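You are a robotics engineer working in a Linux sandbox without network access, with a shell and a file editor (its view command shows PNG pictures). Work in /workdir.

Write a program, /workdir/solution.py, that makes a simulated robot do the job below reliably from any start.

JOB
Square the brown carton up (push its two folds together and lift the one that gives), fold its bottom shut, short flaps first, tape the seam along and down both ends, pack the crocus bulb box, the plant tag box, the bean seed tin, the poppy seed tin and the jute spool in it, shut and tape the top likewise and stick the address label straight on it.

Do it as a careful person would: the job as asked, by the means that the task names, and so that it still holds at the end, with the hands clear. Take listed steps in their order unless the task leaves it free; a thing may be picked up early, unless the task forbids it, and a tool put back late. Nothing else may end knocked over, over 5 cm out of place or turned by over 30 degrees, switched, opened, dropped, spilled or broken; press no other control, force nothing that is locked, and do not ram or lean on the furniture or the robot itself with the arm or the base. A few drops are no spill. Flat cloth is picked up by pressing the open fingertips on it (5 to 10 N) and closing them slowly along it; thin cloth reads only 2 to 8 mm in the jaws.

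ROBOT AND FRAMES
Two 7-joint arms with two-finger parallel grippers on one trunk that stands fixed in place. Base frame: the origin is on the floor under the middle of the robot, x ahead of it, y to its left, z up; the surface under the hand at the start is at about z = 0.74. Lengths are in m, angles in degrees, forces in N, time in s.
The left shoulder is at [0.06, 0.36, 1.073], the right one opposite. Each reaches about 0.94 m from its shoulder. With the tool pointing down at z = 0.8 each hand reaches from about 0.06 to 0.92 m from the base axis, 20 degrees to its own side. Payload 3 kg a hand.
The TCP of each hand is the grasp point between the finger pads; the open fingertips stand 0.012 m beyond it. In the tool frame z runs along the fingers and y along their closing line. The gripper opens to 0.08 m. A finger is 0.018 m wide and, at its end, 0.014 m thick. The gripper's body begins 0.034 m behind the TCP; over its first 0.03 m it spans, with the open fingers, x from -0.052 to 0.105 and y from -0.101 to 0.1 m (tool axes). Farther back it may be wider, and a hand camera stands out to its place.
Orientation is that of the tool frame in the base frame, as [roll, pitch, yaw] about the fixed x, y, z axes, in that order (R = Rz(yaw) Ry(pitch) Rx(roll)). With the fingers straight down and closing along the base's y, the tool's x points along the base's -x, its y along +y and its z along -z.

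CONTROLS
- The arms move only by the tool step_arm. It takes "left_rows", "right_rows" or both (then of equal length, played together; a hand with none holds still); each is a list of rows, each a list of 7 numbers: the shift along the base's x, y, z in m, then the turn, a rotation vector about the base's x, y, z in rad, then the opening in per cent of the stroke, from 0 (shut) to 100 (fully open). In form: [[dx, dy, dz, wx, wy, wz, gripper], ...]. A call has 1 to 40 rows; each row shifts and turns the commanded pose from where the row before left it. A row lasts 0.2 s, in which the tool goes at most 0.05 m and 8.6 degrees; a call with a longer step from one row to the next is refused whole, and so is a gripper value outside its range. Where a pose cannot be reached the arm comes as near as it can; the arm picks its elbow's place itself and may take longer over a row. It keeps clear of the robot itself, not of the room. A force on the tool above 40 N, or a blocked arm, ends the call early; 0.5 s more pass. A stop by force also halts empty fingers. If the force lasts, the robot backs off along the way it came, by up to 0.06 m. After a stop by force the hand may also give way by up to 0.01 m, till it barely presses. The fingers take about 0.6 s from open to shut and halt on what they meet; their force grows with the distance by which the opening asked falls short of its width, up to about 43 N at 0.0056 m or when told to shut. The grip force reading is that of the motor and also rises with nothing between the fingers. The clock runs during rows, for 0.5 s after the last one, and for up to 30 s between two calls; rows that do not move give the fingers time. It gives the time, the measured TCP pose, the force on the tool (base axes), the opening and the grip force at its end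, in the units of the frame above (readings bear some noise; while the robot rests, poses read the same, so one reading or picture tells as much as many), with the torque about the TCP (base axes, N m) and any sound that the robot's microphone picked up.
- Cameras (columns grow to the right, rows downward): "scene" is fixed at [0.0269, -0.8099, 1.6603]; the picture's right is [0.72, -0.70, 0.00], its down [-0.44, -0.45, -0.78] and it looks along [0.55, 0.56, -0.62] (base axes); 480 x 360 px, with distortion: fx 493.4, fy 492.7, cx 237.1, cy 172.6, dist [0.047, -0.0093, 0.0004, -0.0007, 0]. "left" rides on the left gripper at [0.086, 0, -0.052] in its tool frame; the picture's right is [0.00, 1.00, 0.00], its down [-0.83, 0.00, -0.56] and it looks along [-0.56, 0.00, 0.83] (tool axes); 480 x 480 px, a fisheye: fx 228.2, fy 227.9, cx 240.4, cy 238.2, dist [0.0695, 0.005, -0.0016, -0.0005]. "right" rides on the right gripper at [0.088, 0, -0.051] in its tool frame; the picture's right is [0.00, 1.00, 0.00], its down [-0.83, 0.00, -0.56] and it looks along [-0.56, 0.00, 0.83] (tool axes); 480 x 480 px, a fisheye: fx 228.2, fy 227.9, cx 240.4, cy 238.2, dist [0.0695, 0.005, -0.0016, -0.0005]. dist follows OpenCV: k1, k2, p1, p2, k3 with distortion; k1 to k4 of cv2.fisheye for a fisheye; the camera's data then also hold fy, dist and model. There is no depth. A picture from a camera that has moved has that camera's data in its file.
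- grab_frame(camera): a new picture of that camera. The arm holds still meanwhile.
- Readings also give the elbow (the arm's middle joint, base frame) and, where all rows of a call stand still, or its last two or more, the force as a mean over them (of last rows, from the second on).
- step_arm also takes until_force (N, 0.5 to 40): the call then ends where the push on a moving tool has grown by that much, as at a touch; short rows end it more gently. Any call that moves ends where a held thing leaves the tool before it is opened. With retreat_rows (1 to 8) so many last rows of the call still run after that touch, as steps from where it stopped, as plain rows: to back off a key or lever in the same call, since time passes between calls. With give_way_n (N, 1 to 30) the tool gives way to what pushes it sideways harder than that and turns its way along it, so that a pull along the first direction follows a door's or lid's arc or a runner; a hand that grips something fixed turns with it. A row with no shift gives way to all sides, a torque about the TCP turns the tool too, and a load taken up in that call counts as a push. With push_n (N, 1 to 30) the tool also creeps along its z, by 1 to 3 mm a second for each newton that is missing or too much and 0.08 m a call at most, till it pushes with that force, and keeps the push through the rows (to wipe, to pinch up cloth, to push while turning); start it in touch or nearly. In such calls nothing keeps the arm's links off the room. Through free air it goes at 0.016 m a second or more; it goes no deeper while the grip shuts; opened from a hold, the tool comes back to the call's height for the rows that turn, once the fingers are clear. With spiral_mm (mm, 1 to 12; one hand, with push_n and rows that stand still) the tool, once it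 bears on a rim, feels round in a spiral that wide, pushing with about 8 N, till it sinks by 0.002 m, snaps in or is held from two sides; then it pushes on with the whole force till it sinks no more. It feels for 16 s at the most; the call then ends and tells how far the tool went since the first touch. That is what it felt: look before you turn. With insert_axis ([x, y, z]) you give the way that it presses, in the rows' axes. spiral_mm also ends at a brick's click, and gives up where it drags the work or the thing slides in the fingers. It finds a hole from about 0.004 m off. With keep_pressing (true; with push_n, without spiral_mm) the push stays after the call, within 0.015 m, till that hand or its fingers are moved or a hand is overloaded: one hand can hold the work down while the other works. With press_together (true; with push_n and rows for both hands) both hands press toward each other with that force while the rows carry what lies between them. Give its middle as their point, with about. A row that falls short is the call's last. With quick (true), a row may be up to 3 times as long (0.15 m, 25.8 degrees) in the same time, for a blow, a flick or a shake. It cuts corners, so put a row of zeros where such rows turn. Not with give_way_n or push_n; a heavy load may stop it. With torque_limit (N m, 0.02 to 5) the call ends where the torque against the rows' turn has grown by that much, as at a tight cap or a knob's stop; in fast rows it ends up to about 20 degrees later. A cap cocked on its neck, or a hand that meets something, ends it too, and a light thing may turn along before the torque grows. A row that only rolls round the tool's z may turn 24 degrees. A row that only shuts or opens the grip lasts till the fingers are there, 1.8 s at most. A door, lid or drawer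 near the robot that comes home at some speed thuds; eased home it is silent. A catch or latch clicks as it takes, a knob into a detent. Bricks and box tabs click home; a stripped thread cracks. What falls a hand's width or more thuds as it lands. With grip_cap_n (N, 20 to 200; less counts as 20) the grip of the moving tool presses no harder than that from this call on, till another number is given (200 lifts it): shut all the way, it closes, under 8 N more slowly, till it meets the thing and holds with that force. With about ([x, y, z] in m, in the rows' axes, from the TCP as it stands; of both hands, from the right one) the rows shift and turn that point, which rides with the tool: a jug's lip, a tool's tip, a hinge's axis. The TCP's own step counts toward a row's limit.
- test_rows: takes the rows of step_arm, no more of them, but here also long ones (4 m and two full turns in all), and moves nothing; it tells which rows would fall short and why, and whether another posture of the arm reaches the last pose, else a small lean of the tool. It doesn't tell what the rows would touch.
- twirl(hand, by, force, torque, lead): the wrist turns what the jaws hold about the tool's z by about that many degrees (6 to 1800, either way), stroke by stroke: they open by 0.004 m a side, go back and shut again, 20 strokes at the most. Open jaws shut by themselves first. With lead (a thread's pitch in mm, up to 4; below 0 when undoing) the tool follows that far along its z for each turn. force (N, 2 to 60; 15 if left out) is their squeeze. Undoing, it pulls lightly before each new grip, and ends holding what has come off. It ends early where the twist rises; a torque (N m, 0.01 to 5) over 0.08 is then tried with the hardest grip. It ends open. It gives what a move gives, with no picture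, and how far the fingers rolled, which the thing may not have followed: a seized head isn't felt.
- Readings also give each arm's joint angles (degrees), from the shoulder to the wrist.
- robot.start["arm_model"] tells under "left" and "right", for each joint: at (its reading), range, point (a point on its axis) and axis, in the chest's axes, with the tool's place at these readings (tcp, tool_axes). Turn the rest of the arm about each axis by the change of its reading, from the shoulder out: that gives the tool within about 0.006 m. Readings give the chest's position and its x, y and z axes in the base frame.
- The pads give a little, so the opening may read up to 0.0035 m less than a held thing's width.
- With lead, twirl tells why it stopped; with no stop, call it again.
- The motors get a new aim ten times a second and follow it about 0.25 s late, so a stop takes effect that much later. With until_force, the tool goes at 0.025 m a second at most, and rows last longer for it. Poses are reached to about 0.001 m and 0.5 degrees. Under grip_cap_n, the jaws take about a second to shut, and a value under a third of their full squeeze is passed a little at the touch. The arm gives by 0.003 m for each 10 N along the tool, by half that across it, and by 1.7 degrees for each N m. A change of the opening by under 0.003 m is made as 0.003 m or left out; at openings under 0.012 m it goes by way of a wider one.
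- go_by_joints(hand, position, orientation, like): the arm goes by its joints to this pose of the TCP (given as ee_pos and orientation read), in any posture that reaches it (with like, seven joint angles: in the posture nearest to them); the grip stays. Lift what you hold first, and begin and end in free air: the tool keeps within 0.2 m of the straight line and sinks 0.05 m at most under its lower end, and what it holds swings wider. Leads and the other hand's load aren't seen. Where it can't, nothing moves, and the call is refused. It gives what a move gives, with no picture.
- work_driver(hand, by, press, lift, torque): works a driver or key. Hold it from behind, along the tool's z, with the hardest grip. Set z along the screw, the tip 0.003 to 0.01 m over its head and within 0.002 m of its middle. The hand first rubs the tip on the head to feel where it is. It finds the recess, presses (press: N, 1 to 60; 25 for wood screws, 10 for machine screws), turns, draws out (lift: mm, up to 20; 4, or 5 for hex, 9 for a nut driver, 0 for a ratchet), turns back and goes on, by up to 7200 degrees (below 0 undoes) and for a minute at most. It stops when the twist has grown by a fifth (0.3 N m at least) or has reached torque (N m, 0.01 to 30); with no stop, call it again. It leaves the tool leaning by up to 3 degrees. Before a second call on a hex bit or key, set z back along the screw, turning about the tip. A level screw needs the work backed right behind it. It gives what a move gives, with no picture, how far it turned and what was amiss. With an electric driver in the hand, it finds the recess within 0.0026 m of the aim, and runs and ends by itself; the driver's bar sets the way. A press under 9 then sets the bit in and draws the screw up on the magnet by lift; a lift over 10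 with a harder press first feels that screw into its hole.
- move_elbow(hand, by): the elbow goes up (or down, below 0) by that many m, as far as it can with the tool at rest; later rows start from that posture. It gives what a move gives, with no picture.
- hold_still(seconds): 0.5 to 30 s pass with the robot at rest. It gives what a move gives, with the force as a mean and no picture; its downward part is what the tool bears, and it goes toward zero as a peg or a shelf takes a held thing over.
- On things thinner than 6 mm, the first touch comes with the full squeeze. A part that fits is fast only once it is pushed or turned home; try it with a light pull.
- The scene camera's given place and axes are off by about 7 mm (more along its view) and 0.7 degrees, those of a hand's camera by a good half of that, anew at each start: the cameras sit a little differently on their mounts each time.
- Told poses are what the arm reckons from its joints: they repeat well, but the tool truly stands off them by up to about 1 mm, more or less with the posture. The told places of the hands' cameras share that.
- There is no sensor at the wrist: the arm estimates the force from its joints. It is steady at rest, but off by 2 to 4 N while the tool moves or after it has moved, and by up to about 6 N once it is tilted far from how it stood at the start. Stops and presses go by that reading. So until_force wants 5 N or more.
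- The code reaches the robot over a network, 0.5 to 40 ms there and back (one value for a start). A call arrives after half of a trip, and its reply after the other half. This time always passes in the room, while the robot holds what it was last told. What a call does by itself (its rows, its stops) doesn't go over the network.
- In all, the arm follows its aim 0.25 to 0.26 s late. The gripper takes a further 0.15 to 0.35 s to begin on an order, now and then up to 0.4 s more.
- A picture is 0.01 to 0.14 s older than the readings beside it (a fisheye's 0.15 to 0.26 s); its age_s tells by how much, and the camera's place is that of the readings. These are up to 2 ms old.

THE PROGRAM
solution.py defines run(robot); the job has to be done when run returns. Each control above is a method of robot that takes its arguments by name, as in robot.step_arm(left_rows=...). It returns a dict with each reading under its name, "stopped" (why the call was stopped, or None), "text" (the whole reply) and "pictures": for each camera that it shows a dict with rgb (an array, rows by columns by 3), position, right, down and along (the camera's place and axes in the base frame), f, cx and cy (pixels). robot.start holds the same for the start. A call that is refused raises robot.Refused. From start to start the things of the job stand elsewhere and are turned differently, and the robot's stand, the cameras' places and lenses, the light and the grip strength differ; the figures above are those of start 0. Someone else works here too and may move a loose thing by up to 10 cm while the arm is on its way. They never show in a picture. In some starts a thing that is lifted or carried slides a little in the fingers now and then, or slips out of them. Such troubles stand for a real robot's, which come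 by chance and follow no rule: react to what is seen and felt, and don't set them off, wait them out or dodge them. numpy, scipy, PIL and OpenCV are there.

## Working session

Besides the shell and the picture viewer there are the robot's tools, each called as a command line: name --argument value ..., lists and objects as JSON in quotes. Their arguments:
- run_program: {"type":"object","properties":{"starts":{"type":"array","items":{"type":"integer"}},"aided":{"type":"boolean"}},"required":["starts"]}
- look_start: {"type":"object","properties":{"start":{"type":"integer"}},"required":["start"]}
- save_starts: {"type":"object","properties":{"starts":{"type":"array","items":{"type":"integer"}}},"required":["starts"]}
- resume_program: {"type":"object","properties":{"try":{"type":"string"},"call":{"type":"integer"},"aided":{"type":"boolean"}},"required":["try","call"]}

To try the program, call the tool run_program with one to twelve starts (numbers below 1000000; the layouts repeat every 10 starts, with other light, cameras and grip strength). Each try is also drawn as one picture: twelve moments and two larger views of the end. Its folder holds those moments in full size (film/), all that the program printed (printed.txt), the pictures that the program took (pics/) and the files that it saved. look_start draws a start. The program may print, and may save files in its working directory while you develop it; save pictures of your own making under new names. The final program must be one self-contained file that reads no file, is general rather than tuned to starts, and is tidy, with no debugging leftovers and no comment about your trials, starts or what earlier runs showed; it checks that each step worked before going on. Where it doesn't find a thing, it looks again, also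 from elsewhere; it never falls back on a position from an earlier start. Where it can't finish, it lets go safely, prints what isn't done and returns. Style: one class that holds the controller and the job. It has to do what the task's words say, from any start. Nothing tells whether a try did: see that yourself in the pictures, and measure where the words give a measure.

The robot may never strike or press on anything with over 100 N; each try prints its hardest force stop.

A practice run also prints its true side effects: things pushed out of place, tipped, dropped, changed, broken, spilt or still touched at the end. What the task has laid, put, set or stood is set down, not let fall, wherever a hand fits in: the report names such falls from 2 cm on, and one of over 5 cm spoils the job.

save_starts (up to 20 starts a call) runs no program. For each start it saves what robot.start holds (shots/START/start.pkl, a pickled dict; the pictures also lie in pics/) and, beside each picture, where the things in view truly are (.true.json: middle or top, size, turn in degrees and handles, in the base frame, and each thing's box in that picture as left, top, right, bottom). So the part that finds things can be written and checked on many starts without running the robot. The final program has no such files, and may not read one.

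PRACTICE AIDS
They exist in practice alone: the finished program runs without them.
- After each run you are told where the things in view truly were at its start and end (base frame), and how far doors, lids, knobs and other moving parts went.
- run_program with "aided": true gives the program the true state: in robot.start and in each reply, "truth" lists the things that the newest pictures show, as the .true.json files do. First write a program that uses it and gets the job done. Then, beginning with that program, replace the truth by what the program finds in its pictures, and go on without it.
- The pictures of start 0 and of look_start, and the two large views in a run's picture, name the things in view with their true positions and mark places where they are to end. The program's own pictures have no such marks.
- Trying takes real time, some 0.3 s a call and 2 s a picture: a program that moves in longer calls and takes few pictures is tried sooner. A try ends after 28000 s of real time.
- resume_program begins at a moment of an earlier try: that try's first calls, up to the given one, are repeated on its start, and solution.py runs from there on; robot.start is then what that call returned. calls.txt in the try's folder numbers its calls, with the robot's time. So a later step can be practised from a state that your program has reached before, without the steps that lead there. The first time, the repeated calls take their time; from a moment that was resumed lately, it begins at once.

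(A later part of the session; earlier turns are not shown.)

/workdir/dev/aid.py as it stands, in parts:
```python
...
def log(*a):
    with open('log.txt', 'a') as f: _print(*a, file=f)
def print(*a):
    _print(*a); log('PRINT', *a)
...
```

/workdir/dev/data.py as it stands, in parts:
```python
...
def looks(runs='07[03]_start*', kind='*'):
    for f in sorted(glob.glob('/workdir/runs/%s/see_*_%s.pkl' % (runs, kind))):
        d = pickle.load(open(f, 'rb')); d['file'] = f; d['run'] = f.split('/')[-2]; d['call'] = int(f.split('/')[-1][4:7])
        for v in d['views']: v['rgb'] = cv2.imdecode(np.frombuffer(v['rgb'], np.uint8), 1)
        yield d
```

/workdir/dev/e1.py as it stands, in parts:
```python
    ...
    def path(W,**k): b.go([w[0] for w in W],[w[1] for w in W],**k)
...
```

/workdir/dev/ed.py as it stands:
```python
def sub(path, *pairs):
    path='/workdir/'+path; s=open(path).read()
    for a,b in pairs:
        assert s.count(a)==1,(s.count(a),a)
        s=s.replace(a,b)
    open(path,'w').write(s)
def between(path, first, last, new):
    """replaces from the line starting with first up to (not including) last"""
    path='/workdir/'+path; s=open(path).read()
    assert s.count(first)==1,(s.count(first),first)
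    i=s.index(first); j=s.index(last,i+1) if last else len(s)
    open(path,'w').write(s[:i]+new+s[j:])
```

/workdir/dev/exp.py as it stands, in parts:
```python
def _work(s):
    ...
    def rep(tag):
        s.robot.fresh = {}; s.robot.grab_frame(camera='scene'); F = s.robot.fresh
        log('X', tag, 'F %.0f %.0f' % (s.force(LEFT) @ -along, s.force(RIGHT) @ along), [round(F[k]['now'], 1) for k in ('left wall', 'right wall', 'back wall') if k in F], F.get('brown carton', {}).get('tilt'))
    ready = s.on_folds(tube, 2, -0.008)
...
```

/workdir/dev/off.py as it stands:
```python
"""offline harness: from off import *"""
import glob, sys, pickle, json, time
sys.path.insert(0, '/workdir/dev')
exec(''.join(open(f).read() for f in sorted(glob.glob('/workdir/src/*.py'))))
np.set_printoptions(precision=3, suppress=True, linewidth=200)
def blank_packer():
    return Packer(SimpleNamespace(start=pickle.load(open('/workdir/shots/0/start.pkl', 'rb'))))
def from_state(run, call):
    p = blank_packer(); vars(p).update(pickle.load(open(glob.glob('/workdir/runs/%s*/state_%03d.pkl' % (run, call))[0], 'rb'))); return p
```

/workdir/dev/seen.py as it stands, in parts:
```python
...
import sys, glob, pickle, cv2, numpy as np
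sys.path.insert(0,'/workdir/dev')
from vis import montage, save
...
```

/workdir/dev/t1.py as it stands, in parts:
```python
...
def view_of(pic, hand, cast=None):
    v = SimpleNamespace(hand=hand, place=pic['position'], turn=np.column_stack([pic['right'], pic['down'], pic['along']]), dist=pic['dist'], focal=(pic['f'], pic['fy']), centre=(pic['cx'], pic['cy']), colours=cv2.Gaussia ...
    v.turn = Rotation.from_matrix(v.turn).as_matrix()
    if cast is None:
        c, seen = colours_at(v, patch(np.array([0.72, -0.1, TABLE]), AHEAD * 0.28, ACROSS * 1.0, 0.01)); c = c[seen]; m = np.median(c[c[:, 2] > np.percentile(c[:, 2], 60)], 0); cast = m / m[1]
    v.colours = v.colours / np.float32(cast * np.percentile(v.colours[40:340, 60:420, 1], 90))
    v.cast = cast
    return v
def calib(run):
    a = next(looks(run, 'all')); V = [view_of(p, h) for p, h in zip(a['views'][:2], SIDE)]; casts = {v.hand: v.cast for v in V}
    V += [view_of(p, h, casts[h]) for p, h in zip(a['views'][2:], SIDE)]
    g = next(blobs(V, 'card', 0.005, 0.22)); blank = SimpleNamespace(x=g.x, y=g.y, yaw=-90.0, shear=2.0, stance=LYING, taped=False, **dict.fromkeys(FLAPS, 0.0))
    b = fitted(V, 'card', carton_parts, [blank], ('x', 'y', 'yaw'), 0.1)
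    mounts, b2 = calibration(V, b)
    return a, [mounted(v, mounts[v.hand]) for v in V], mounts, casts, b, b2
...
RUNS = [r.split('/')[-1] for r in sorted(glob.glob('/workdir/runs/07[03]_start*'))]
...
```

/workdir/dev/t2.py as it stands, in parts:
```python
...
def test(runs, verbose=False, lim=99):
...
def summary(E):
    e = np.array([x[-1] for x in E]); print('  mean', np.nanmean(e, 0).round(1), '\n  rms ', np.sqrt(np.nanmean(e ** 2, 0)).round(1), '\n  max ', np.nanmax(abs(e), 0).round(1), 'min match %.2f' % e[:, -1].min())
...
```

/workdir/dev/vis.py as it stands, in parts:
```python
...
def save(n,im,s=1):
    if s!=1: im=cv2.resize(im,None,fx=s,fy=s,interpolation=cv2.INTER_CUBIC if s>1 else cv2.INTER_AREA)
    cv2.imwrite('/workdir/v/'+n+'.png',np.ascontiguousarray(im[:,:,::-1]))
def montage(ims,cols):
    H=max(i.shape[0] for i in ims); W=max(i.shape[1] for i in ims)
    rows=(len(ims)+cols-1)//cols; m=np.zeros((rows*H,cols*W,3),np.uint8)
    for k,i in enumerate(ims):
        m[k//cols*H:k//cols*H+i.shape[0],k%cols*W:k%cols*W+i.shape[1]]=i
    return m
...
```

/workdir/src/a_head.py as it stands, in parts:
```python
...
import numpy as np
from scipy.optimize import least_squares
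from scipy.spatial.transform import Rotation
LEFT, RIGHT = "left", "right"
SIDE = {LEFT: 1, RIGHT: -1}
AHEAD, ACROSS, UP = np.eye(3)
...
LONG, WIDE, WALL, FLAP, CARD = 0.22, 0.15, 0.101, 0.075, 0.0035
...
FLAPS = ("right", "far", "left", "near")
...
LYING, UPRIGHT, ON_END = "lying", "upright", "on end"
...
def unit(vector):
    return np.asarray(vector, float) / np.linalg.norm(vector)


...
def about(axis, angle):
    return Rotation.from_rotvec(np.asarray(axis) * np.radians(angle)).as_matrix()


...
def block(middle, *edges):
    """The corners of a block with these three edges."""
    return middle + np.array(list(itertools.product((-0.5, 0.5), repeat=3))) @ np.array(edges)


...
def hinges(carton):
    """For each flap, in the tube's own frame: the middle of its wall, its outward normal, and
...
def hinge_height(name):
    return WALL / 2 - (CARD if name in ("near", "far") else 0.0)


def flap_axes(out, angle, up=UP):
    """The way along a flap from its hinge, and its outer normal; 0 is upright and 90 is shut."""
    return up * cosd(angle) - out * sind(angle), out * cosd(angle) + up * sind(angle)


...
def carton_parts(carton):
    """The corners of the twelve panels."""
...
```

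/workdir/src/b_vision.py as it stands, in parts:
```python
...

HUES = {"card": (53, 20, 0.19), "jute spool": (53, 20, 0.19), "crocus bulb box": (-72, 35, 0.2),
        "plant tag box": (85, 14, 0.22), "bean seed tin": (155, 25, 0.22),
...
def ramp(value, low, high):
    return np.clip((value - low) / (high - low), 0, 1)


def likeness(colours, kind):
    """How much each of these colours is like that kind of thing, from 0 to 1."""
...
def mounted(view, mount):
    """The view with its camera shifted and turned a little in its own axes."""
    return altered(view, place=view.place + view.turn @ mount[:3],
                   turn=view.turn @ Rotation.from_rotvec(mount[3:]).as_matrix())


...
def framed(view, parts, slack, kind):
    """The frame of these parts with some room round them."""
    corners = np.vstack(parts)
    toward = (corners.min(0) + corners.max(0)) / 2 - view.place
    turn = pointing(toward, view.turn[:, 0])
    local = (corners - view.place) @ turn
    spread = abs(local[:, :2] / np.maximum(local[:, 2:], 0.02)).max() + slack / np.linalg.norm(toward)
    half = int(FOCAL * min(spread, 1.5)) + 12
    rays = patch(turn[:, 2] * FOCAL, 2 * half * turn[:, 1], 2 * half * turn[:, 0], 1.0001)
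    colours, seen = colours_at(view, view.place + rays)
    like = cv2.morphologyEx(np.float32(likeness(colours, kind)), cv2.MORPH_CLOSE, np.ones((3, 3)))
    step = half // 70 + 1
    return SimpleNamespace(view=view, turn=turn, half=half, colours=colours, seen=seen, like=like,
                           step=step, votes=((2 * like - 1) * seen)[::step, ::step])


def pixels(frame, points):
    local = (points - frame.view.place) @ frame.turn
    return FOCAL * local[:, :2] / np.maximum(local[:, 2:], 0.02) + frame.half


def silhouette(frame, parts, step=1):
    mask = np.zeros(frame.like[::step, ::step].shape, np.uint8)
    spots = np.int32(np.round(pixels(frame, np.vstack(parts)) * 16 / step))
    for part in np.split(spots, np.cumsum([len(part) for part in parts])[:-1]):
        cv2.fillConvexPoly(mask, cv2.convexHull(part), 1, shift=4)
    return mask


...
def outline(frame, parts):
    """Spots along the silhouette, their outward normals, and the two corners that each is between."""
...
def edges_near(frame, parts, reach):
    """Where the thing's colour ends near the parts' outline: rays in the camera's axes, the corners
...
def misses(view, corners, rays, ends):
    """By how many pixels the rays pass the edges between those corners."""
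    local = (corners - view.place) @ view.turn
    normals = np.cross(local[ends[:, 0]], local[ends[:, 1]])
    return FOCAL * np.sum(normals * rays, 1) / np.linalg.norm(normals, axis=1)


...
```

View /workdir/v/m.png

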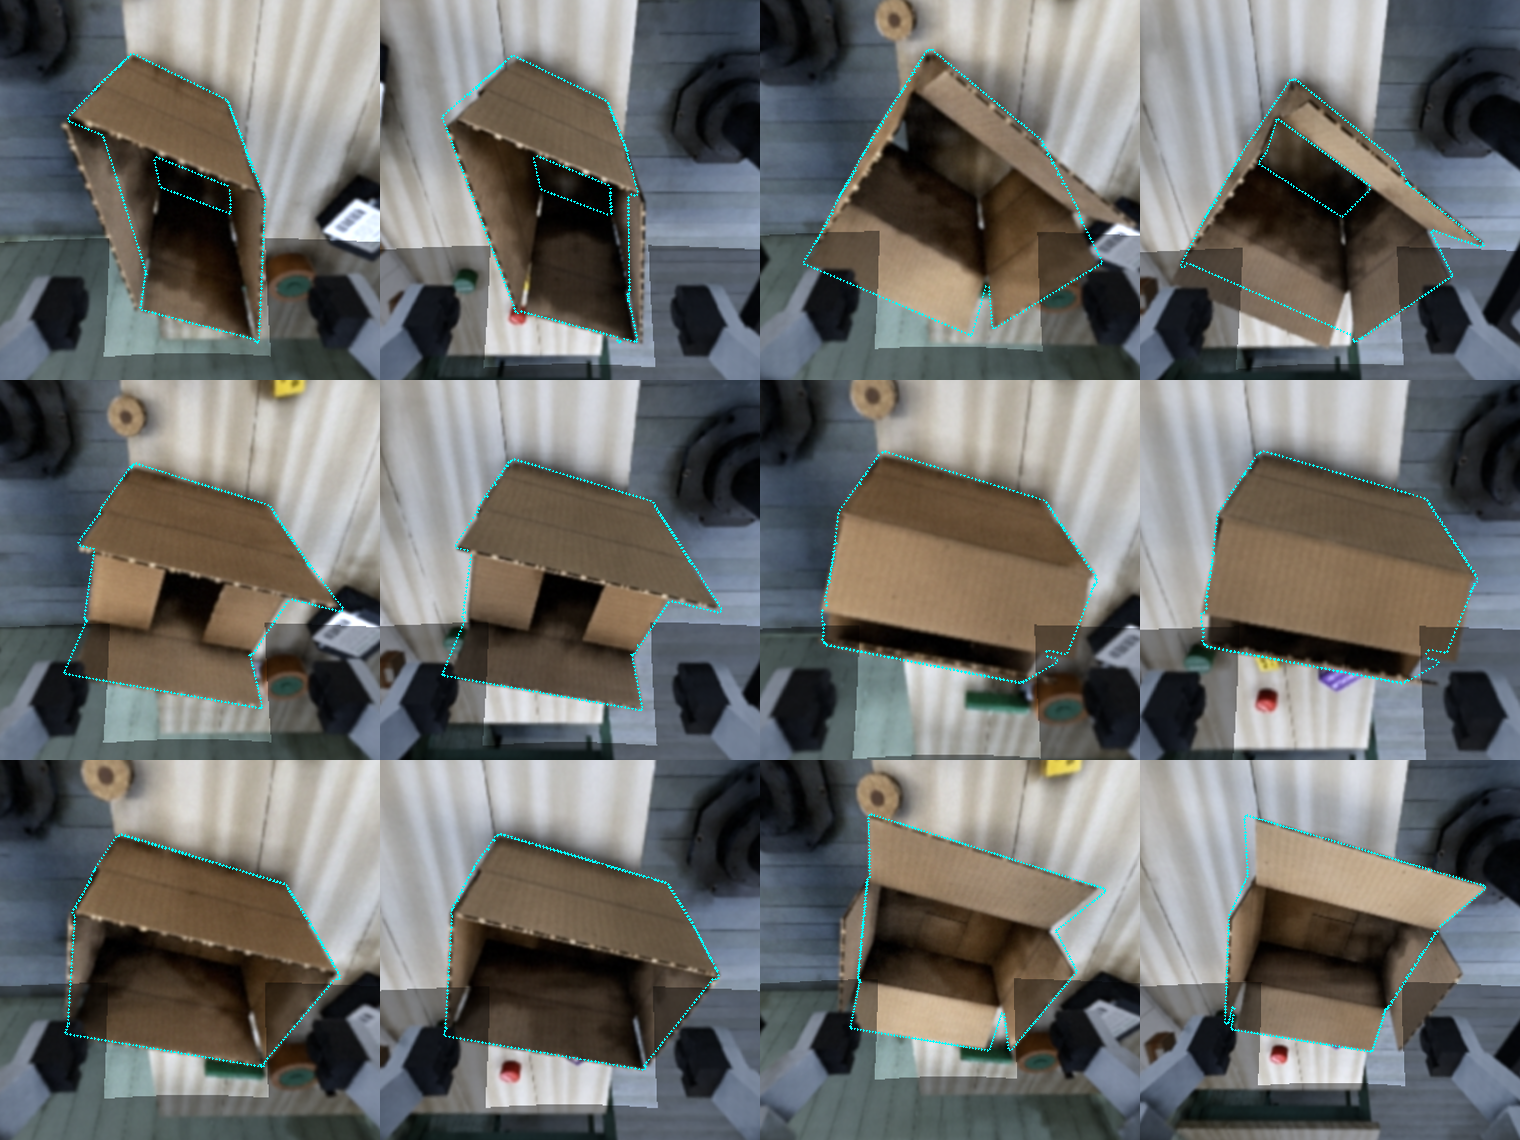

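```bash
cd /workdir; python3 - <<'E'
import sys; sys.path.insert(0,'/workdir/dev')
from ed import *
sub('src/b_vision.py',('''    like = cv2.morphologyEx(np.float32(likeness(colours, kind)), cv2.MORPH_CLOSE, np.ones((3, 3)))
    step = half // 70 + 1
''','''    like = np.float32(likeness(colours, kind))
    like = np.maximum(like, binary_erosion(binary_fill_holes(like > 0.5), iterations=2))
    shaded = ramp(colours[..., 2], 0.2, 0.12) * (kind != "black")
    step = half // 70 + 1
'''),('votes=((2 * like - 1) * seen)[::step, ::step])','votes=(np.maximum(2 * like - 1, shaded - 1) * seen)[::step, ::step])'))
sub('src/a_head.py',('from scipy.optimize','from scipy.ndimage import binary_erosion, binary_fill_holes\nfrom scipy.optimize'))
E
cd dev; python3 - <<'E'
from t2 import *
E=test(RUNS); summary(E)
for r,call,g,c,e in E:
    if np.nanmax(abs(e)/[3,3,2,2.5,5,6,5,6,9])>1 or e[-1]<0.55: print(r[4:],call,e.round(1),[round(getattr(g,k)) for k in FLAPS])
E
```

```text
  mean [ 1.9  0.1 -0.2 -0.1  5.7  3.7  4.  10.2  0.6] 
  rms  [ 6.5  3.6  0.9  0.8 18.3  7.9 12.4 16.   0.6] 
  max  [ 50.7  31.2   6.    1.9 121.8  40.5  46.7  36.8   0.9] min match 0.37
start1 34 [-0.7 -1.5  0.2  0.1  2.1  3.2  0.7 -1.2  0.5] [0, 0, 0, 0]
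start1 54 [ 0.1  1.5 -0.4  0.9  0.1  1.9  2.3 15.1  0.4] [-34, 0, -34, 0]
start1 66 [ 0.1 -0.  -1.5  1.9  0.5  nan -0.6  nan  0.5] [-40, 88, -40, 88]
start1 89 [-0.5 -1.1 -0.9 -0.2 13.2  nan 32.7  nan  0.6] [53, 89, 53, 89]
start1 150 [0.7 2.3 0.5 nan nan nan nan nan 0.5] [0, 0, 0, 0]
start1 169 [ 4.6 -0.9  0.1  nan -0.1  4.1  0.7 -0.3  0.5] [-71, 0, -71, 0]
start1 183 [ 3.9 -0.4  0.1  nan -0.8  3.4  0.1  6.5  0.5] [-67, 0, -65, 0]
start1 197 [ 4.2 -0.9  0.1  nan -0.3  3.9  0.2 -1.2  0.5] [-67, 0, -65, 0]
start1 211 [ 3.3 -0.2 -0.   nan -2.8  3.  -0.6  1.8  0.5] [-67, 0, -65, 0]
start1 225 [ 3.6 -1.   0.   nan -2.7  3.5 -0.   2.5  0.5] [-67, 0, -65, 0]
start1 235 [  2.7   0.4  -0.3   nan 121.8   2.9  -2.5  -1.2   0.6] [-67, 0, -65, 0]
start1 249 [ 3.   0.1 -0.2  nan  6.7  2.9 -1.  -1.4  0.5] [-67, 0, -65, 1]
start1 263 [ 2.1  1.4 -0.1  nan 46.1  1.9 -3.5 -0.2  0.5] [-67, 0, -65, 1]
start1 273 [-0.3 -0.4  0.1  nan -2.9 -0.8  0.2  0.3  0.5] [-67, 0, -65, 1]
start1 283 [19.4 24.  -0.2  nan 26.4  nan 34.9  nan  0.4] [-40, 88, -40, 88]
start10 36 [ 0.5 -1.5 -0.5 -0.4 11.2  4.  -0.4 12.   0.5] [0, 0, 0, 0]
start10 56 [-1.4 -2.  -0.4  0.5  3.3 23.2 -3.2 19.9  0.5] [-34, 0, -34, 0]
start10 68 [-0.4 -0.5 -1.2  0.9  2.1  nan -0.7  nan  0.5] [-40, 88, -40, 88]
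start10 93 [ 1.1 -2.1 -1.2 -0.6 14.1  nan 11.8  nan  0.7] [53, 89, 53, 89]
start10 159 [1.6 1.3 0.  nan nan nan nan nan 0.4] [0, 0, 0, 0]
start10 178 [ 4.6 -1.7 -0.2  nan -0.   4.  -0.7 33.4  0.5] [-71, 0, -71, 1]
start10 194 [ 4.9 -0.9 -0.3  nan -1.7  3.5 -1.  32.9  0.5] [-66, 0, -65, 1]
start10 210 [-0.6 -1.9 -2.2  nan  7.1 -0.3 -0.8 14.2  0.4] [-66, 0, -65, 1]
start10 226 [ 3.1 -1.6 -0.3  nan  3.1  2.9 -2.2  9.3  0.4] [-66, 0, -65, 1]
start10 242 [ 4.9 -1.7  0.1  nan  1.3  4.4 -1.6 -1.2  0.5] [-66, 0, -65, 1]
start10 258 [ 5.1 -1.7 -0.   nan  1.7  4.6 -1.8 -1.5  0.5] [-66, 0, -65, 1]
start10 281 [ 4.6 -1.8  0.1  nan  1.7  4.4 -1.1  5.4  0.5] [-66, 0, -65, 1]
start10 308 [ 1.9 -2.4 -1.1  nan  5.1  2.1 -1.5 10.8  0.4] [-66, 0, -65, 1]
start10 322 [  2.8   1.4  -0.2   nan 109.7   2.3  -5.5  -0.2   0.6] [-66, 0, -65, 1]
start12 34 [ 0.9 -1.2 -0.5 -0.3 54.3  1.7  0.4 17.4  0.5] [0, 0, 0, 0]
start12 54 [-2.5  1.2  0.3  1.3  2.4 -1.8 25.9 26.4  0.4] [-34, 0, -34, 0]
start12 66 [ 0.6  0.6 -0.6  0.3  1.8  nan 10.3  nan  0.6] [-40, 88, -40, 88]
start12 89 [ 0.6  1.   0.  -0.3 13.4  nan  8.5  nan  0.7] [53, 89, 53, 89]
start12 168 [ 1.2  0.8 -0.2  nan  1.5  1.4  3.   8.   0.7] [1, 0, 1, 0]
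start12 175 [ 3.4 -1.4  0.2  nan  1.3  4.  -2.4 35.7  0.4] [-71, 0, -71, 0]
start12 189 [ 4.  -1.   0.3  nan  2.   4.6 -2.7 34.6  0.4] [-65, 0, -66, 0]
start13 34 [ 1.7 -2.  -0.1 -0.4 51.1  2.2  1.  13.6  0.5] [0, 0, 0, 0]
start13 54 [ 0.3 -0.5  0.3  0.9  1.1 36.9 40.4 27.   0.4] [-34, 0, -34, 0]
start13 66 [ 1.1  0.2 -0.6  1.7 -0.4  nan 28.3  nan  0.5] [-40, 88, -40, 88]
start13 89 [ 0.7 -1.6 -0.8 -1.2 13.8  nan 15.1  nan  0.7] [53, 89, 53, 89]
start13 174 [ 5.1 -2.1 -0.1  nan -0.   4.4  1.2 30.5  0.4] [-71, 0, -71, 1]
start13 190 [ 5.7 -2.1  0.2  nan  1.7  5.1  0.8 29.6  0.4] [-66, 0, -66, 1]
start13 206 [ 5.8 -2.5  0.1  nan -1.   5.4  0.5 29.7  0.4] [-66, 0, -66, 1]
start13 222 [ 6.2 -2.3  0.1  nan  2.1  5.3  1.1 30.4  0.4] [-66, 0, -66, 1]
start13 238 [ 6.1 -2.7  0.2  nan  0.3  5.6  0.4 30.1  0.4] [-66, 0, -66, 1]
start13 248 [ 2.6 -2.1  0.1  nan -1.2  3.5  0.4 30.9  0.4] [-66, 0, -66, 1]
start13 267 [ 4.3 -1.4  0.   nan -1.5  4.1  0.9 31.1  0.4] [-66, 1, -66, 1]
start13 290 [-4.   0.3  0.2  nan  7.5 -1.9  0.1 36.8  0.4] [-65, -2, -66, 1]
start13 313 [ 6.3 -2.4  0.3  nan  5.6  6.3  0.2 28.7  0.4] [-65, -1, -66, 1]
start15 16 [-1.4  3.6 -0.   nan  nan  nan  nan  nan  0.7] [0, 0, 0, 0]
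start15 26 [-2.   3.9 -0.1 -0.9  nan  nan  nan  nan  0.8] [0, 0, 0, 0]
start15 36 [-0.4  1.3 -0.1 -0.2 20.5  0.4  0.9 17.9  0.5] [0, 0, 0, 0]
start15 56 [-1.6  1.7  0.3 -1.1  1.6 -1.  31.7 19.2  0.5] [-34, 0, -34, 0]
start15 70 [-1.1  3.1 -0.5  0.   0.2  nan 42.   nan  0.5] [-40, 88, -40, 88]
start15 93 [-1.4  2.3 -0.1  0.5 10.4  nan 21.4  nan  0.7] [53, 89, 53, 89]
start15 161 [1.4 6.8 6.  nan nan nan nan nan 0.4] [0, 0, 0, 0]
start15 174 [ 48.   -9.2   3.8   nan -14.3   0.   -5.7   3.    0.7] [1, 0, 0, 0]
start16 48 [-0.1  2.1 -0.   0.   0.6 31.3  1.4 12.   0.5] [-34, 0, -34, 0]
start16 60 [-0.2  1.4 -0.9  1.1  1.5  nan -0.5  nan  0.5] [-40, 88, -40, 88]
start16 83 [ 0.6  0.8 -0.6 -0.7 13.9  nan 34.9  nan  0.6] [53, 89, 53, 89]
start16 168 [ 4.1  0.4 -0.5  nan -0.7  5.2  0.9 -1.6  0.6] [-71, 0, -71, 1]
start16 184 [-4.5  3.3 -0.1  nan -1.8 -3.1 -0.1  7.5  0.6] [-66, 0, -66, 1]
start16 200 [ 3.9  0.3 -0.6  nan -1.4  3.8 -0.4 -0.   0.6] [-66, 0, -66, 1]
start16 216 [ 3.7  0.2 -0.5  nan -1.2  4.7 -0.5 -0.5  0.6] [-66, 0, -66, 1]
start16 226 [-4.7  1.6 -0.1  nan -1.4 -2.8 -1.8  6.5  0.6] [-66, 0, -66, 1]
start16 242 [ 4.3 -0.  -0.3  nan -1.7  4.1  0.2 -0.4  0.6] [-66, 0, -66, 0]
start16 268 [ 4.1 -0.2 -0.4  nan  4.   4.3 -1.3 -1.6  0.5] [-66, 0, -66, 0]
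start16 296 [ 3.4  0.9 -0.6  nan -1.   3.6  0.2 -1.5  0.5] [-66, 1, -66, 1]
start16 328 [ 3.3  0.4 -0.6  nan -1.9  3.2 -0.6 -0.9  0.5] [-65, 1, -66, 1]
start16 348 [ 3.9  1.4 -0.5  nan -0.3  3.7  0.4 -1.9  0.5] [-65, 1, -66, 1]
start17 46 [-1.7 -2.  -0.2 -0.4  2.7 40.5 -1.8 25.4  0.4] [-34, 0, -34, 0]
start17 83 [ 0.1 -2.  -0.1 -0.3 10.4  nan 12.6  nan  0.7] [53, 89, 53, 89]
start17 161 [-0.1 -1.8 -0.7  nan  2.1  0.1  0.6 12.6  0.8] [1, 0, 1, 0]
start17 168 [ 3.4 -1.3 -0.2  nan  0.9  3.1 -0.1  7.5  0.6] [-71, 0, -71, 1]
start17 184 [-4.   1.1  0.   nan  0.1 -3.6 -1.3 10.4  0.6] [-65, 0, -66, 1]
start17 200 [ 3.6  0.3 -0.4  nan -0.1  2.8  0.5 -1.3  0.6] [-65, 0, -66, 1]
start17 239 [-4.1  0.2 -0.   nan -0.1 -3.4 -0.8  6.9  0.6] [-65, 0, -66, 1]
start17 259 [-4.3  0.6  0.1  nan  0.1 -3.8 -1.1 10.6  0.6] [-65, 0, -66, 1]
start17 269 [ 3.6 -1.1 -0.2  nan -0.2  2.9 -1.1  0.3  0.6] [-65, 0, -66, 1]
start17 288 [ 3.9 -1.7 -0.   nan -0.4  2.6 -1.1  2.2  0.6] [-65, 0, -66, 1]
start17 311 [-3.4 -0.4 -0.4  nan -0.6 -2.7 -1.5 11.6  0.5] [-65, -1, -66, 1]
start17 334 [-0.1 -1.6 -1.8  nan  2.  -0.7 -0.1  5.5  0.5] [-65, -1, -66, 1]
start18 36 [ 1.6 -2.   0.1 -0.3 16.6  2.8  0.7 10.7  0.5] [0, 0, 0, 0]
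start18 59 [-0.7 -1.2 -0.7  1.3  3.6  2.  46.7  1.7  0.5] [-34, 0, -34, 0]
start18 69 [-0.  -0.7 -0.8  1.7  2.5  nan  9.8  nan  0.5] [-40, 88, -40, 88]
start18 92 [ 0.8 -0.4 -1.1 -0.6 16.7  nan 15.   nan  0.7] [53, 89, 53, 89]
start18 174 [ 4.7 -2.   0.5  nan  3.2  4.9 -0.5 31.9  0.5] [-71, 0, -71, 1]
start18 190 [ 5.4 -0.8  0.3  nan  2.3  4.6 -0.6 33.7  0.5] [-66, 0, -66, 1]
start18 206 [ 5.2 -0.9  0.2  nan  1.5  4.4  0.1  2.2  0.6] [-66, 0, -66, 1]
start18 222 [ 4.9 -0.8  0.3  nan  2.2  4.3 -1.2  8.1  0.6] [-66, 0, -66, 1]
start18 238 [ 5.1 -0.8  0.5  nan  2.3  4.5 -1.   4.4  0.5] [-66, 0, -66, 1]
start18 254 [ 5.3 -0.4  0.3  nan  2.7  4.6 -0.4  4.6  0.5] [-66, 0, -66, 1]
start18 264 [-3.4  0.8  0.2  nan -1.8 -2.3 -0.7 12.2  0.5] [-66, 0, -66, 1]
start18 280 [-4.5  0.3  0.1  nan  3.8 -2.8 -1.8 12.8  0.5] [-66, 0, -66, 1]
start18 300 [24.4 31.2  0.   nan 19.4  nan 41.1  nan  0.5] [-40, 88, -40, 88]
start18 323 [ 1.4 -0.6 -0.5  nan 20.6  nan  0.2  nan  0.7] [53, 89, 53, 89]
start19 63 [-1.6 -1.8 -0.3  1.1  2.8  4.4  0.8 10.1  0.6] [0, 0, 0, 0]
start19 83 [-0.2  0.5  0.6  0.3 -0.8  1.6 46.5 -0.7  0.5] [-34, 0, -34, 0]
start19 94 [-0.1  1.8  0.2  0.9 -2.5  nan 12.8  nan  0.5] [-40, 88, -40, 88]
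start19 117 [-1.9 -0.8  0.1 -1.   7.9  nan 16.3  nan  0.8] [53, 89, 53, 89]
start19 184 [1.6 0.2 3.2 nan nan nan nan nan 0.5] [0, 0, 0, 0]
start19 197 [ 50.7 -12.4   4.1   nan -23.8  -0.  -26.5 -17.9   0.4] [0, 0, 1, 0]
```

```bash
cd /workdir/dev; cat >> t2.py <<'E'
def diag(run, calls, size=520, thing=None):
    a,V,mounts,casts,b,b2=calib(run); D={d['call']:d for d in looks(run,'carton')}; ims=[]
    for call in calls:
        d=D[call]; parts=carton_parts(thing or d['carton'])
        for p,h in zip(d['views'],SIDE):
            v=mounted(view_of(p,h,casts[h]),mounts[h]); ims.append(overlay(v,parts,'card',size))
    return ims
def overlay(v,parts,kind,size):
    f=framed(v,parts,0.0,kind); im=np.clip(f.colours*200*(0.7+0.3*f.seen[...,None]),0,255); im[...,2]=np.maximum(im[...,2],f.like*150); im=np.uint8(im); k=size/len(im); im=cv2.resize(im,None,fx=k,fy=k,interpolation=cv2.INTER_CUBIC)
    dot=lambda s,c: cv2.circle(im,tuple(np.int32(((s+0.5)*k-0.5)*4).tolist()),4,c,-1,shift=2)
    for s in outline(f,parts)[0]: dot(s,(0,255,255))
    rays,ends,n=edges_near(f,parts,4); m=misses(v,np.vstack(parts),rays,ends)
    for s,e in zip(pixels(f,v.place+rays@v.turn.T),m): dot(s,(255,255,0) if abs(e)<1.5 else (255,0,0))
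    return im
E
python3 - <<'E'
from t2 import *
vis.save('m',vis.montage(diag('073_start18',(59,92,174)),3)); 
E
```

```text
(no output)
```

View /workdir/v/m.png

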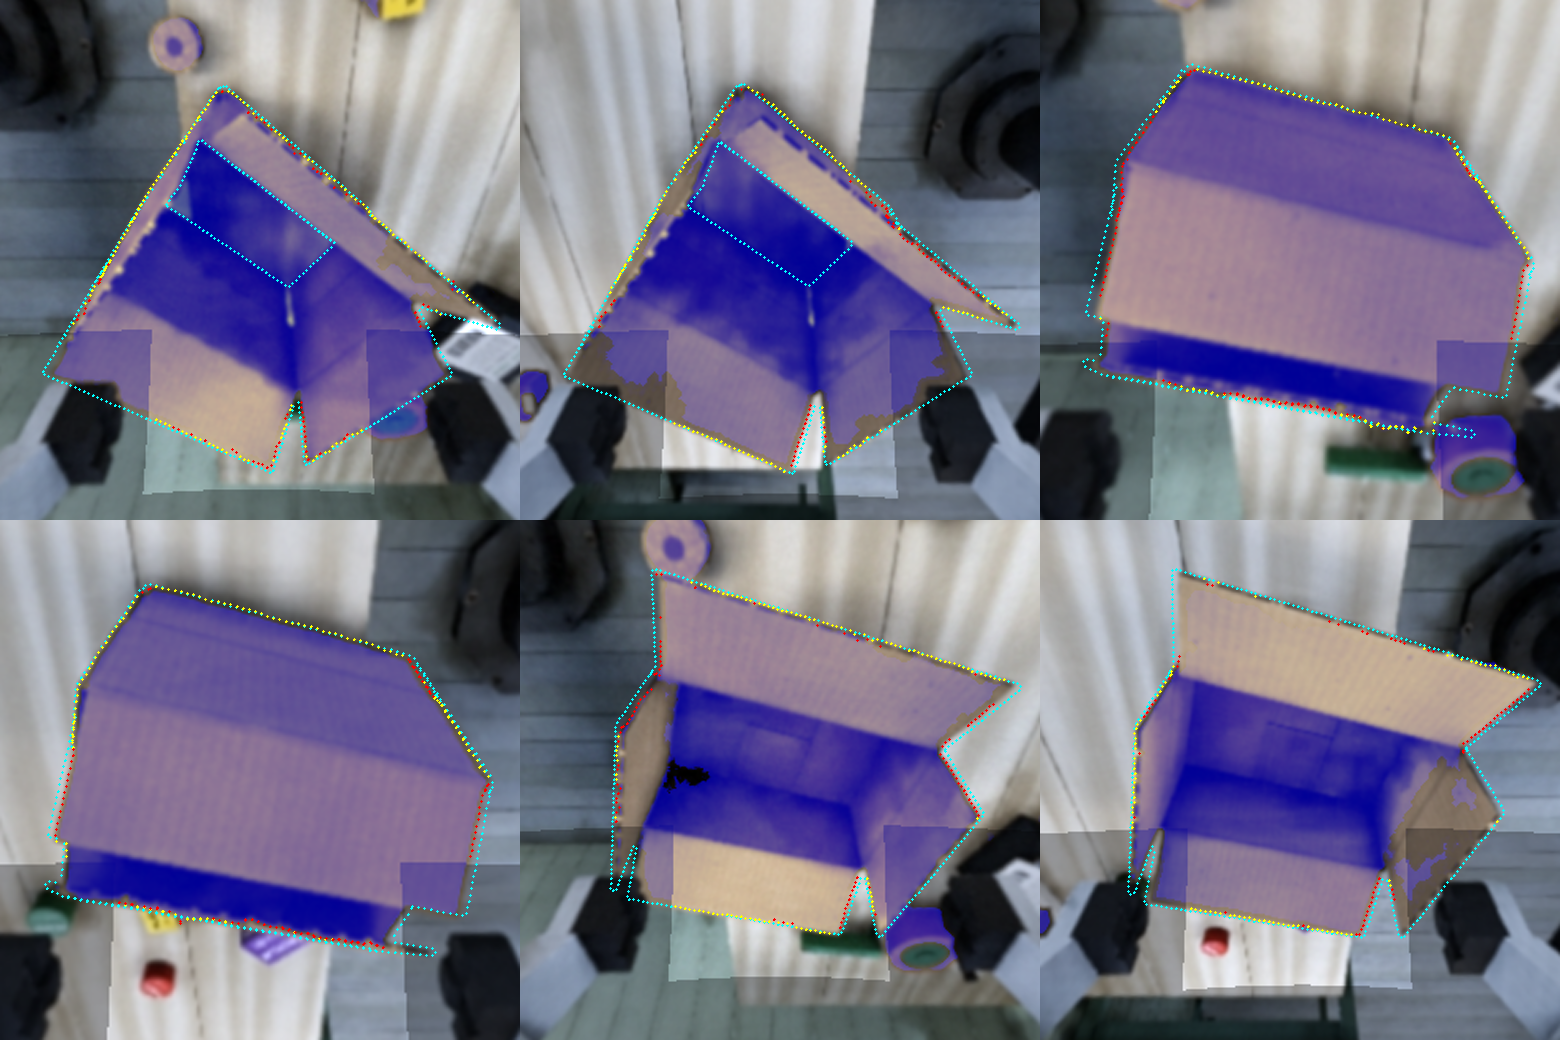

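```bash
cd /workdir/dev; python3 - <<'E'
from t2 import *
d=next(looks('073_start18','all')); print({k:e['size'] for k,e in d['T'].items() if 'flap' in k or 'wall' in k or k=='brown carton'})
I,O=[],[]
for run in RUNS:
    a,V,mounts,casts,b,b2=calib(run)
    for d in list(looks(run,'carton'))[:11]:
        parts=carton_parts(d['carton'])
        for p,h in zip(d['views'],SIDE):
            f=framed(mounted(view_of(p,h,casts[h]),mounts[h]),parts,0.03,'card'); m=binary_fill_holes(silhouette(f,parts)).astype(np.uint8)
            di=cv2.distanceTransform(m,2,3); do=cv2.distanceTransform(1-m,2,3)
            I.append(f.colours[(di>6)&(di<16)&f.seen][::15]); O.append(f.colours[(do>4)&(do<14)&f.seen][::15])
I,O=np.vstack(I),np.vstack(O); np.savez('col.npz',I=I,O=O); ims=[]
for xs,ys in (('warm','val'),('a','b')):
    im=np.zeros((400,600,3),np.uint8)
    for ch,C in enumerate((I,O)):
        r,g,b=np.log(C+0.035).T; F=dict(warm=r-b,val=g,a=r-g,b=g-b)
        H=np.histogram2d(F[ys],F[xs],(200,300),((-3,0.5) if ys=='val' else (-0.3,0.7),(-0.5,1.0)))[0][::-1]
        im[...,ch]=cv2.resize(np.uint8(np.clip(np.log1p(H)*55,0,255)),(600,400))
    for x in np.arange(-0.4,1,0.1): im[::4,int((x+0.5)*400)]=(90,90,255); cv2.putText(im,'%.1f'%x,(int((x+0.5)*400),395),0,0.35,(255,255,255))
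    for y in (np.arange(-2.5,0.5,0.5) if ys=='val' else np.arange(-0.2,0.7,0.1)):
        v=int(400-((y+3)/3.5 if ys=='val' else y+0.3)*400); im[v,::4]=(90,90,255); cv2.putText(im,'%.1f'%y,(0,v),0,0.35,(255,255,255))
    ims.append(im)
vis.save('m',vis.montage(ims,2))
E
```

```text
Traceback (most recent call last):
  File "<stdin>", line 2, in <module>
KeyError: 'size'
```

View /workdir/v/m.png

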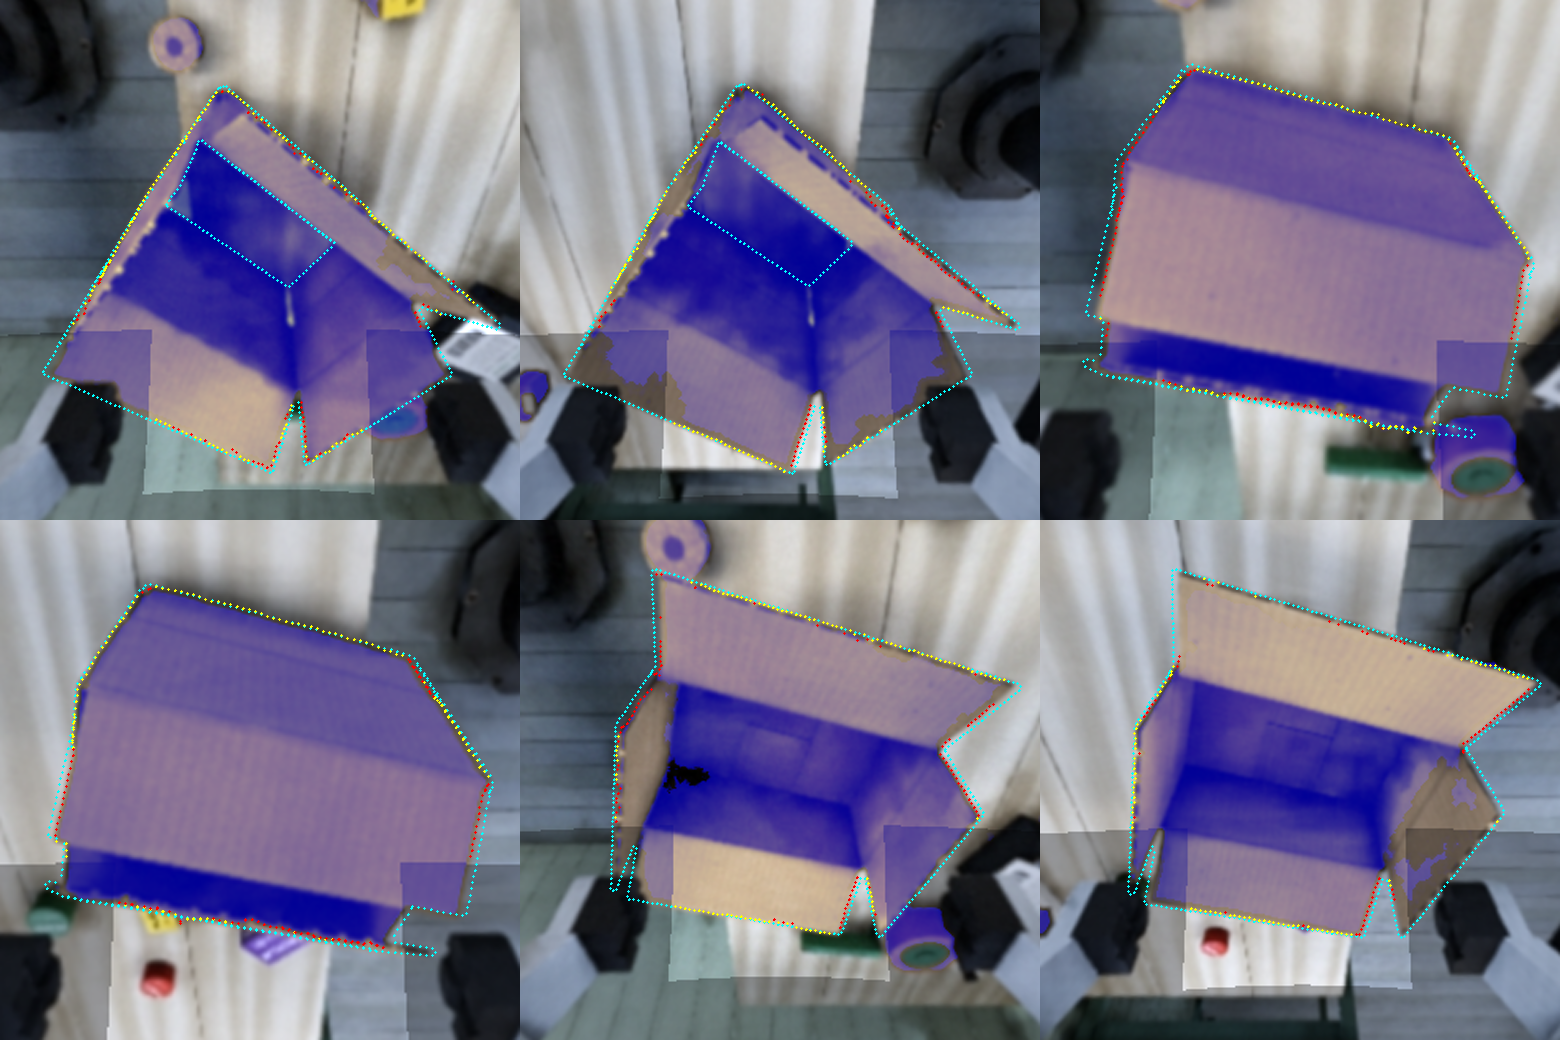

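```bash
cd /workdir/dev; python3 - <<'E'
from t2 import *
I,O=[],[]
for run in RUNS:
    a,V,mounts,casts,b,b2=calib(run)
    for d in list(looks(run,'carton'))[:11]:
        parts=carton_parts(d['carton'])
        for p,h in zip(d['views'],SIDE):
            f=framed(mounted(view_of(p,h,casts[h]),mounts[h]),parts,0.03,'card'); m=binary_fill_holes(silhouette(f,parts)).astype(np.uint8)
            di=cv2.distanceTransform(m,2,3); do=cv2.distanceTransform(1-m,2,3)
            I.append(f.colours[(di>6)&(di<16)&f.seen][::15]); O.append(f.colours[(do>4)&(do<14)&f.seen][::15])
I,O=np.vstack(I),np.vstack(O); np.savez('col.npz',I=I,O=O); ims=[]
for xs,ys in (('warm','val'),('a','b')):
    im=np.zeros((400,600,3),np.uint8)
    for ch,C in enumerate((I,O)):
        r,g,b=np.log(C+0.035).T; F=dict(warm=r-b,val=g,a=r-g,b=g-b)
        H=np.histogram2d(F[ys],F[xs],(200,300),((-3,0.5) if ys=='val' else (-0.3,0.7),(-0.5,1.0)))[0][::-1]
        im[...,ch]=cv2.resize(np.uint8(np.clip(np.log1p(H)*45,0,255)),(600,400))
    for x in np.arange(-0.4,1,0.1): im[::4,int((x+0.5)*400)]=(90,90,255); cv2.putText(im,'%.1f'%x,(int((x+0.5)*400),395),0,0.35,(255,255,255))
    for y in (np.arange(-2.5,0.5,0.5) if ys=='val' else np.arange(-0.2,0.7,0.1)):
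        v=int(400-((y+3)/3.5 if ys=='val' else y+0.3)*400); im[v,::4]=(90,90,255); cv2.putText(im,'%.1f'%y,(0,v),0,0.35,(255,255,255))
    ims.append(im)
vis.save('m',vis.montage(ims,2))
E
```

```text
(no output)
```

View /workdir/v/m.png

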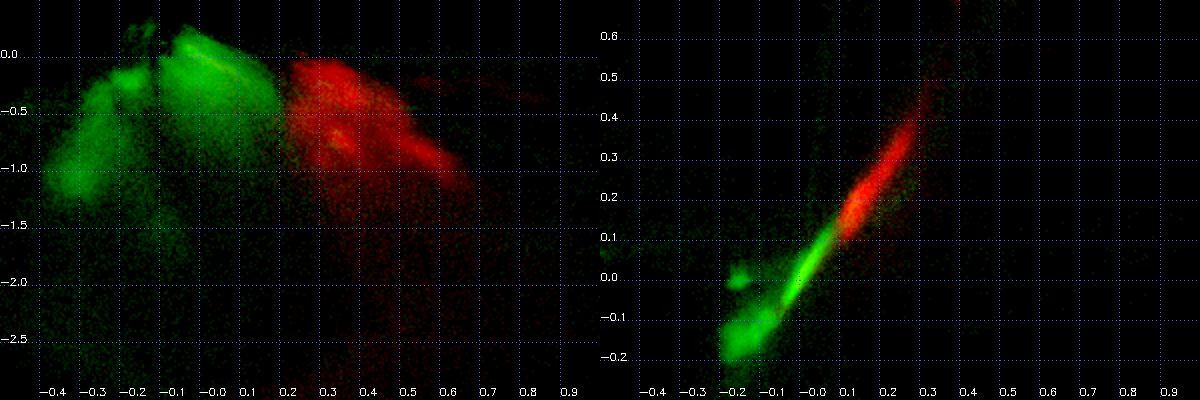

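```bash
cd /workdir; sed -i 's/"card": (53, 20, 0.19), "jute spool": (53, 20, 0.19)/"card": (52, 21, 0.15), "jute spool": (52, 21, 0.17)/' src/b_vision.py; cd dev; python3 - <<'E'
from t2 import *
def parts_with(carton,g):
    panels=[]
    for name,(middle,out,way) in hinges(carton).items():
        k=name in('near','far'); u=unit(way)
        panels.append(block(middle,way+u*g[4+k],UP*WALL,out*CARD))
        for up,angle in ((UP,getattr(carton,name)),(-UP,90*carton.taped)):
            along,normal=flap_axes(out,angle,up); L=FLAP+g[2+k]
            panels.append(block(middle+up*hinge_height(name)+along*L/2,way+u*g[k],along*L,normal*CARD))
    tipped={UPRIGHT:np.eye(3),LYING:about(AHEAD,90),ON_END:about(ACROSS,-90)}
    R=(about(UP,carton.yaw)@tipped[carton.stance]).T
    ref=np.array(carton_parts(carton)); panels=np.array(panels)@R
    return list(panels+ref[0].mean(0)-panels[0].mean(0))
for run in RUNS[1::2]:
    a,V,mounts,casts,b,b2=calib(run); L=[]
    for d in list(looks(run,'carton'))[:10]:
        for p,h in zip(d['views'],SIDE): L.append((view_of(p,h,casts[h]),d['carton']))
    x=np.r_[mounts[LEFT],mounts[RIGHT],-.005,-.005,0,0,0,0,0]; M=lambda x,h:x[:6] if h==LEFT else x[6:12]
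    for reach in (5,3):
        Ed=[edges_near(framed(mounted(v,M(x,v.hand)),parts_with(c,x[12:]),0.0,'card'),parts_with(c,x[12:]),reach) for v,c in L]
        f=lambda x:np.concatenate([misses(mounted(v,M(x,v.hand)),np.vstack(parts_with(c,x[12:])),r,e)+x[18]*1000 for (v,c),(r,e,_) in zip(L,Ed)])
        r=least_squares(f,x,loss='cauchy',x_scale=0.001,max_nfev=8); x=r.x
    S=np.repeat([1000,57.3],3)
    print(run[4:],'geom',(x[12:]*1000).round(1),'med %.2f'%np.median(abs(r.fun)),'\n  true ',(x[:6]*S).round(1),(x[6:12]*S).round(1),'\n  calib',(mounts[LEFT]*S).round(1),(mounts[RIGHT]*S).round(1))
E
```

```text
Traceback (most recent call last):
  File "<stdin>", line 20, in <module>
  File "<stdin>", line 9, in parts_with
ValueError: operands could not be broadcast together with shapes (3,) (0,7) 
```

```bash
cd /workdir/dev; cat > t3.py <<'E'
from t2 import *
def parts_with(carton,g):
    panels=[]
    for name,(middle,out,way) in hinges(carton).items():
        k=int(name in('near','far')); u=unit(way)
        panels.append(block(middle,way+u*g[4+k],UP*WALL,out*CARD))
        for up,angle in ((UP,getattr(carton,name)),(-UP,90*carton.taped)):
            along,normal=flap_axes(out,angle,up); L=FLAP+g[2+k]
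            panels.append(block(middle+up*hinge_height(name)+along*L/2,way+u*g[k],along*L,normal*CARD))
    tipped={UPRIGHT:np.eye(3),LYING:about(AHEAD,90),ON_END:about(ACROSS,-90)}
    R=(about(UP,carton.yaw)@tipped[carton.stance]).T
    ref=np.array(carton_parts(carton)); panels=np.array(panels)@R
    return list(panels+ref[0].mean(0)-panels[0].mean(0))
TM={}
for run in RUNS[1::2]:
    a,V,mounts,casts,b,b2=calib(run); L=[]
    for d in list(looks(run,'carton'))[:10]:
        for p,h in zip(d['views'],SIDE): L.append((view_of(p,h,casts[h]),d['carton']))
    x=np.r_[mounts[LEFT],mounts[RIGHT],-.005,-.005,0,0,0,0,0]; M=lambda x,h:x[:6] if h==LEFT else x[6:12]
    for reach in (5,3):
        Ed=[edges_near(framed(mounted(v,M(x,v.hand)),parts_with(c,x[12:]),0.0,'card'),parts_with(c,x[12:]),reach) for v,c in L]
        def f(x):
            P={id(c):np.vstack(parts_with(c,x[12:])) for v,c in L[::2]}
            return np.concatenate([misses(mounted(v,M(x,v.hand)),P[id(c)],r,e)+x[18]*1000 for (v,c),(r,e,_) in zip(L,Ed)])
        r=least_squares(f,x,loss='cauchy',x_scale=0.001,max_nfev=8); x=r.x
    S=np.repeat([1000,57.3],3)
    print(run[4:],'geom',(x[12:]*1000).round(1),'med %.2f'%np.median(abs(r.fun)),'\n  true ',(x[:6]*S).round(1),(x[6:12]*S).round(1),'\n  calib',(mounts[LEFT]*S).round(1),(mounts[RIGHT]*S).round(1))
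E
python3 t3.py
```

```text
start10 geom [-6.2 -6.8  1.4  0.9  0.1  0.9  0.2] med 0.59 
  true  [-2.  -0.4 -3.7  0.   0.2  0. ] [-0.3 -5.5 -1.7 -0.5 -0.1 -0.2] 
  calib [-1.8 -2.7  2.6  0.1 -0.3  0.1] [ 1.3 -3.3  3.   0.1  0.  -0.2]
start13 geom [-6.5 -7.   1.4  1.1  0.4  1.   0.1] med 0.47 
  true  [-2.9 -1.9 -5.8 -0.1  0.1 -0.1] [ 1.2  0.2 -0.4  0.1  0.4  0.4] 
  calib [-1.   0.3  0.7  0.1 -0.3 -0.2] [ 2.6 -0.9  3.3 -0.   0.2 -0.1]
start15 geom [-3.9 -4.2  2.1  1.6  3.3  2.4 -0. ] med 0.49 
  true  [-0.6 -2.1  4.4  0.2  0.  -0.1] [-4.3 -0.3 -8.1 -0.4  0.1 -0.1] 
  calib [-2.3 -5.   5.9  0.3 -0.1  0.3] [-1.6  0.9 -2.3 -0.1  0.  -0. ]
start17 geom [-5.9 -6.9  1.2  1.   1.2  1.7  0.1] med 0.52 
  true  [-2.2 -1.   0.2  0.   0.2 -0.2] [-2.9 -1.1  6.9 -0.6  0.  -0.2] 
  calib [-2.5 -1.9  5.4  0.1 -0.1 -0.1] [-1.  -0.3  7.6 -0.2 -0.  -0.1]
start19 geom [-4.4 -4.6  2.   1.5  3.5  3.2 -0.1] med 0.53 
  true  [ 1.5 -1.6  0.1 -0.4  0.4  0. ] [-3.8  0.9  7.9 -0.7  0.1  0.3] 
  calib [ 1.6 -0.8  6.2 -0.1  0.1 -0.1] [ 2.2  3.4  8.8 -0.4 -0.2  0.2]
```

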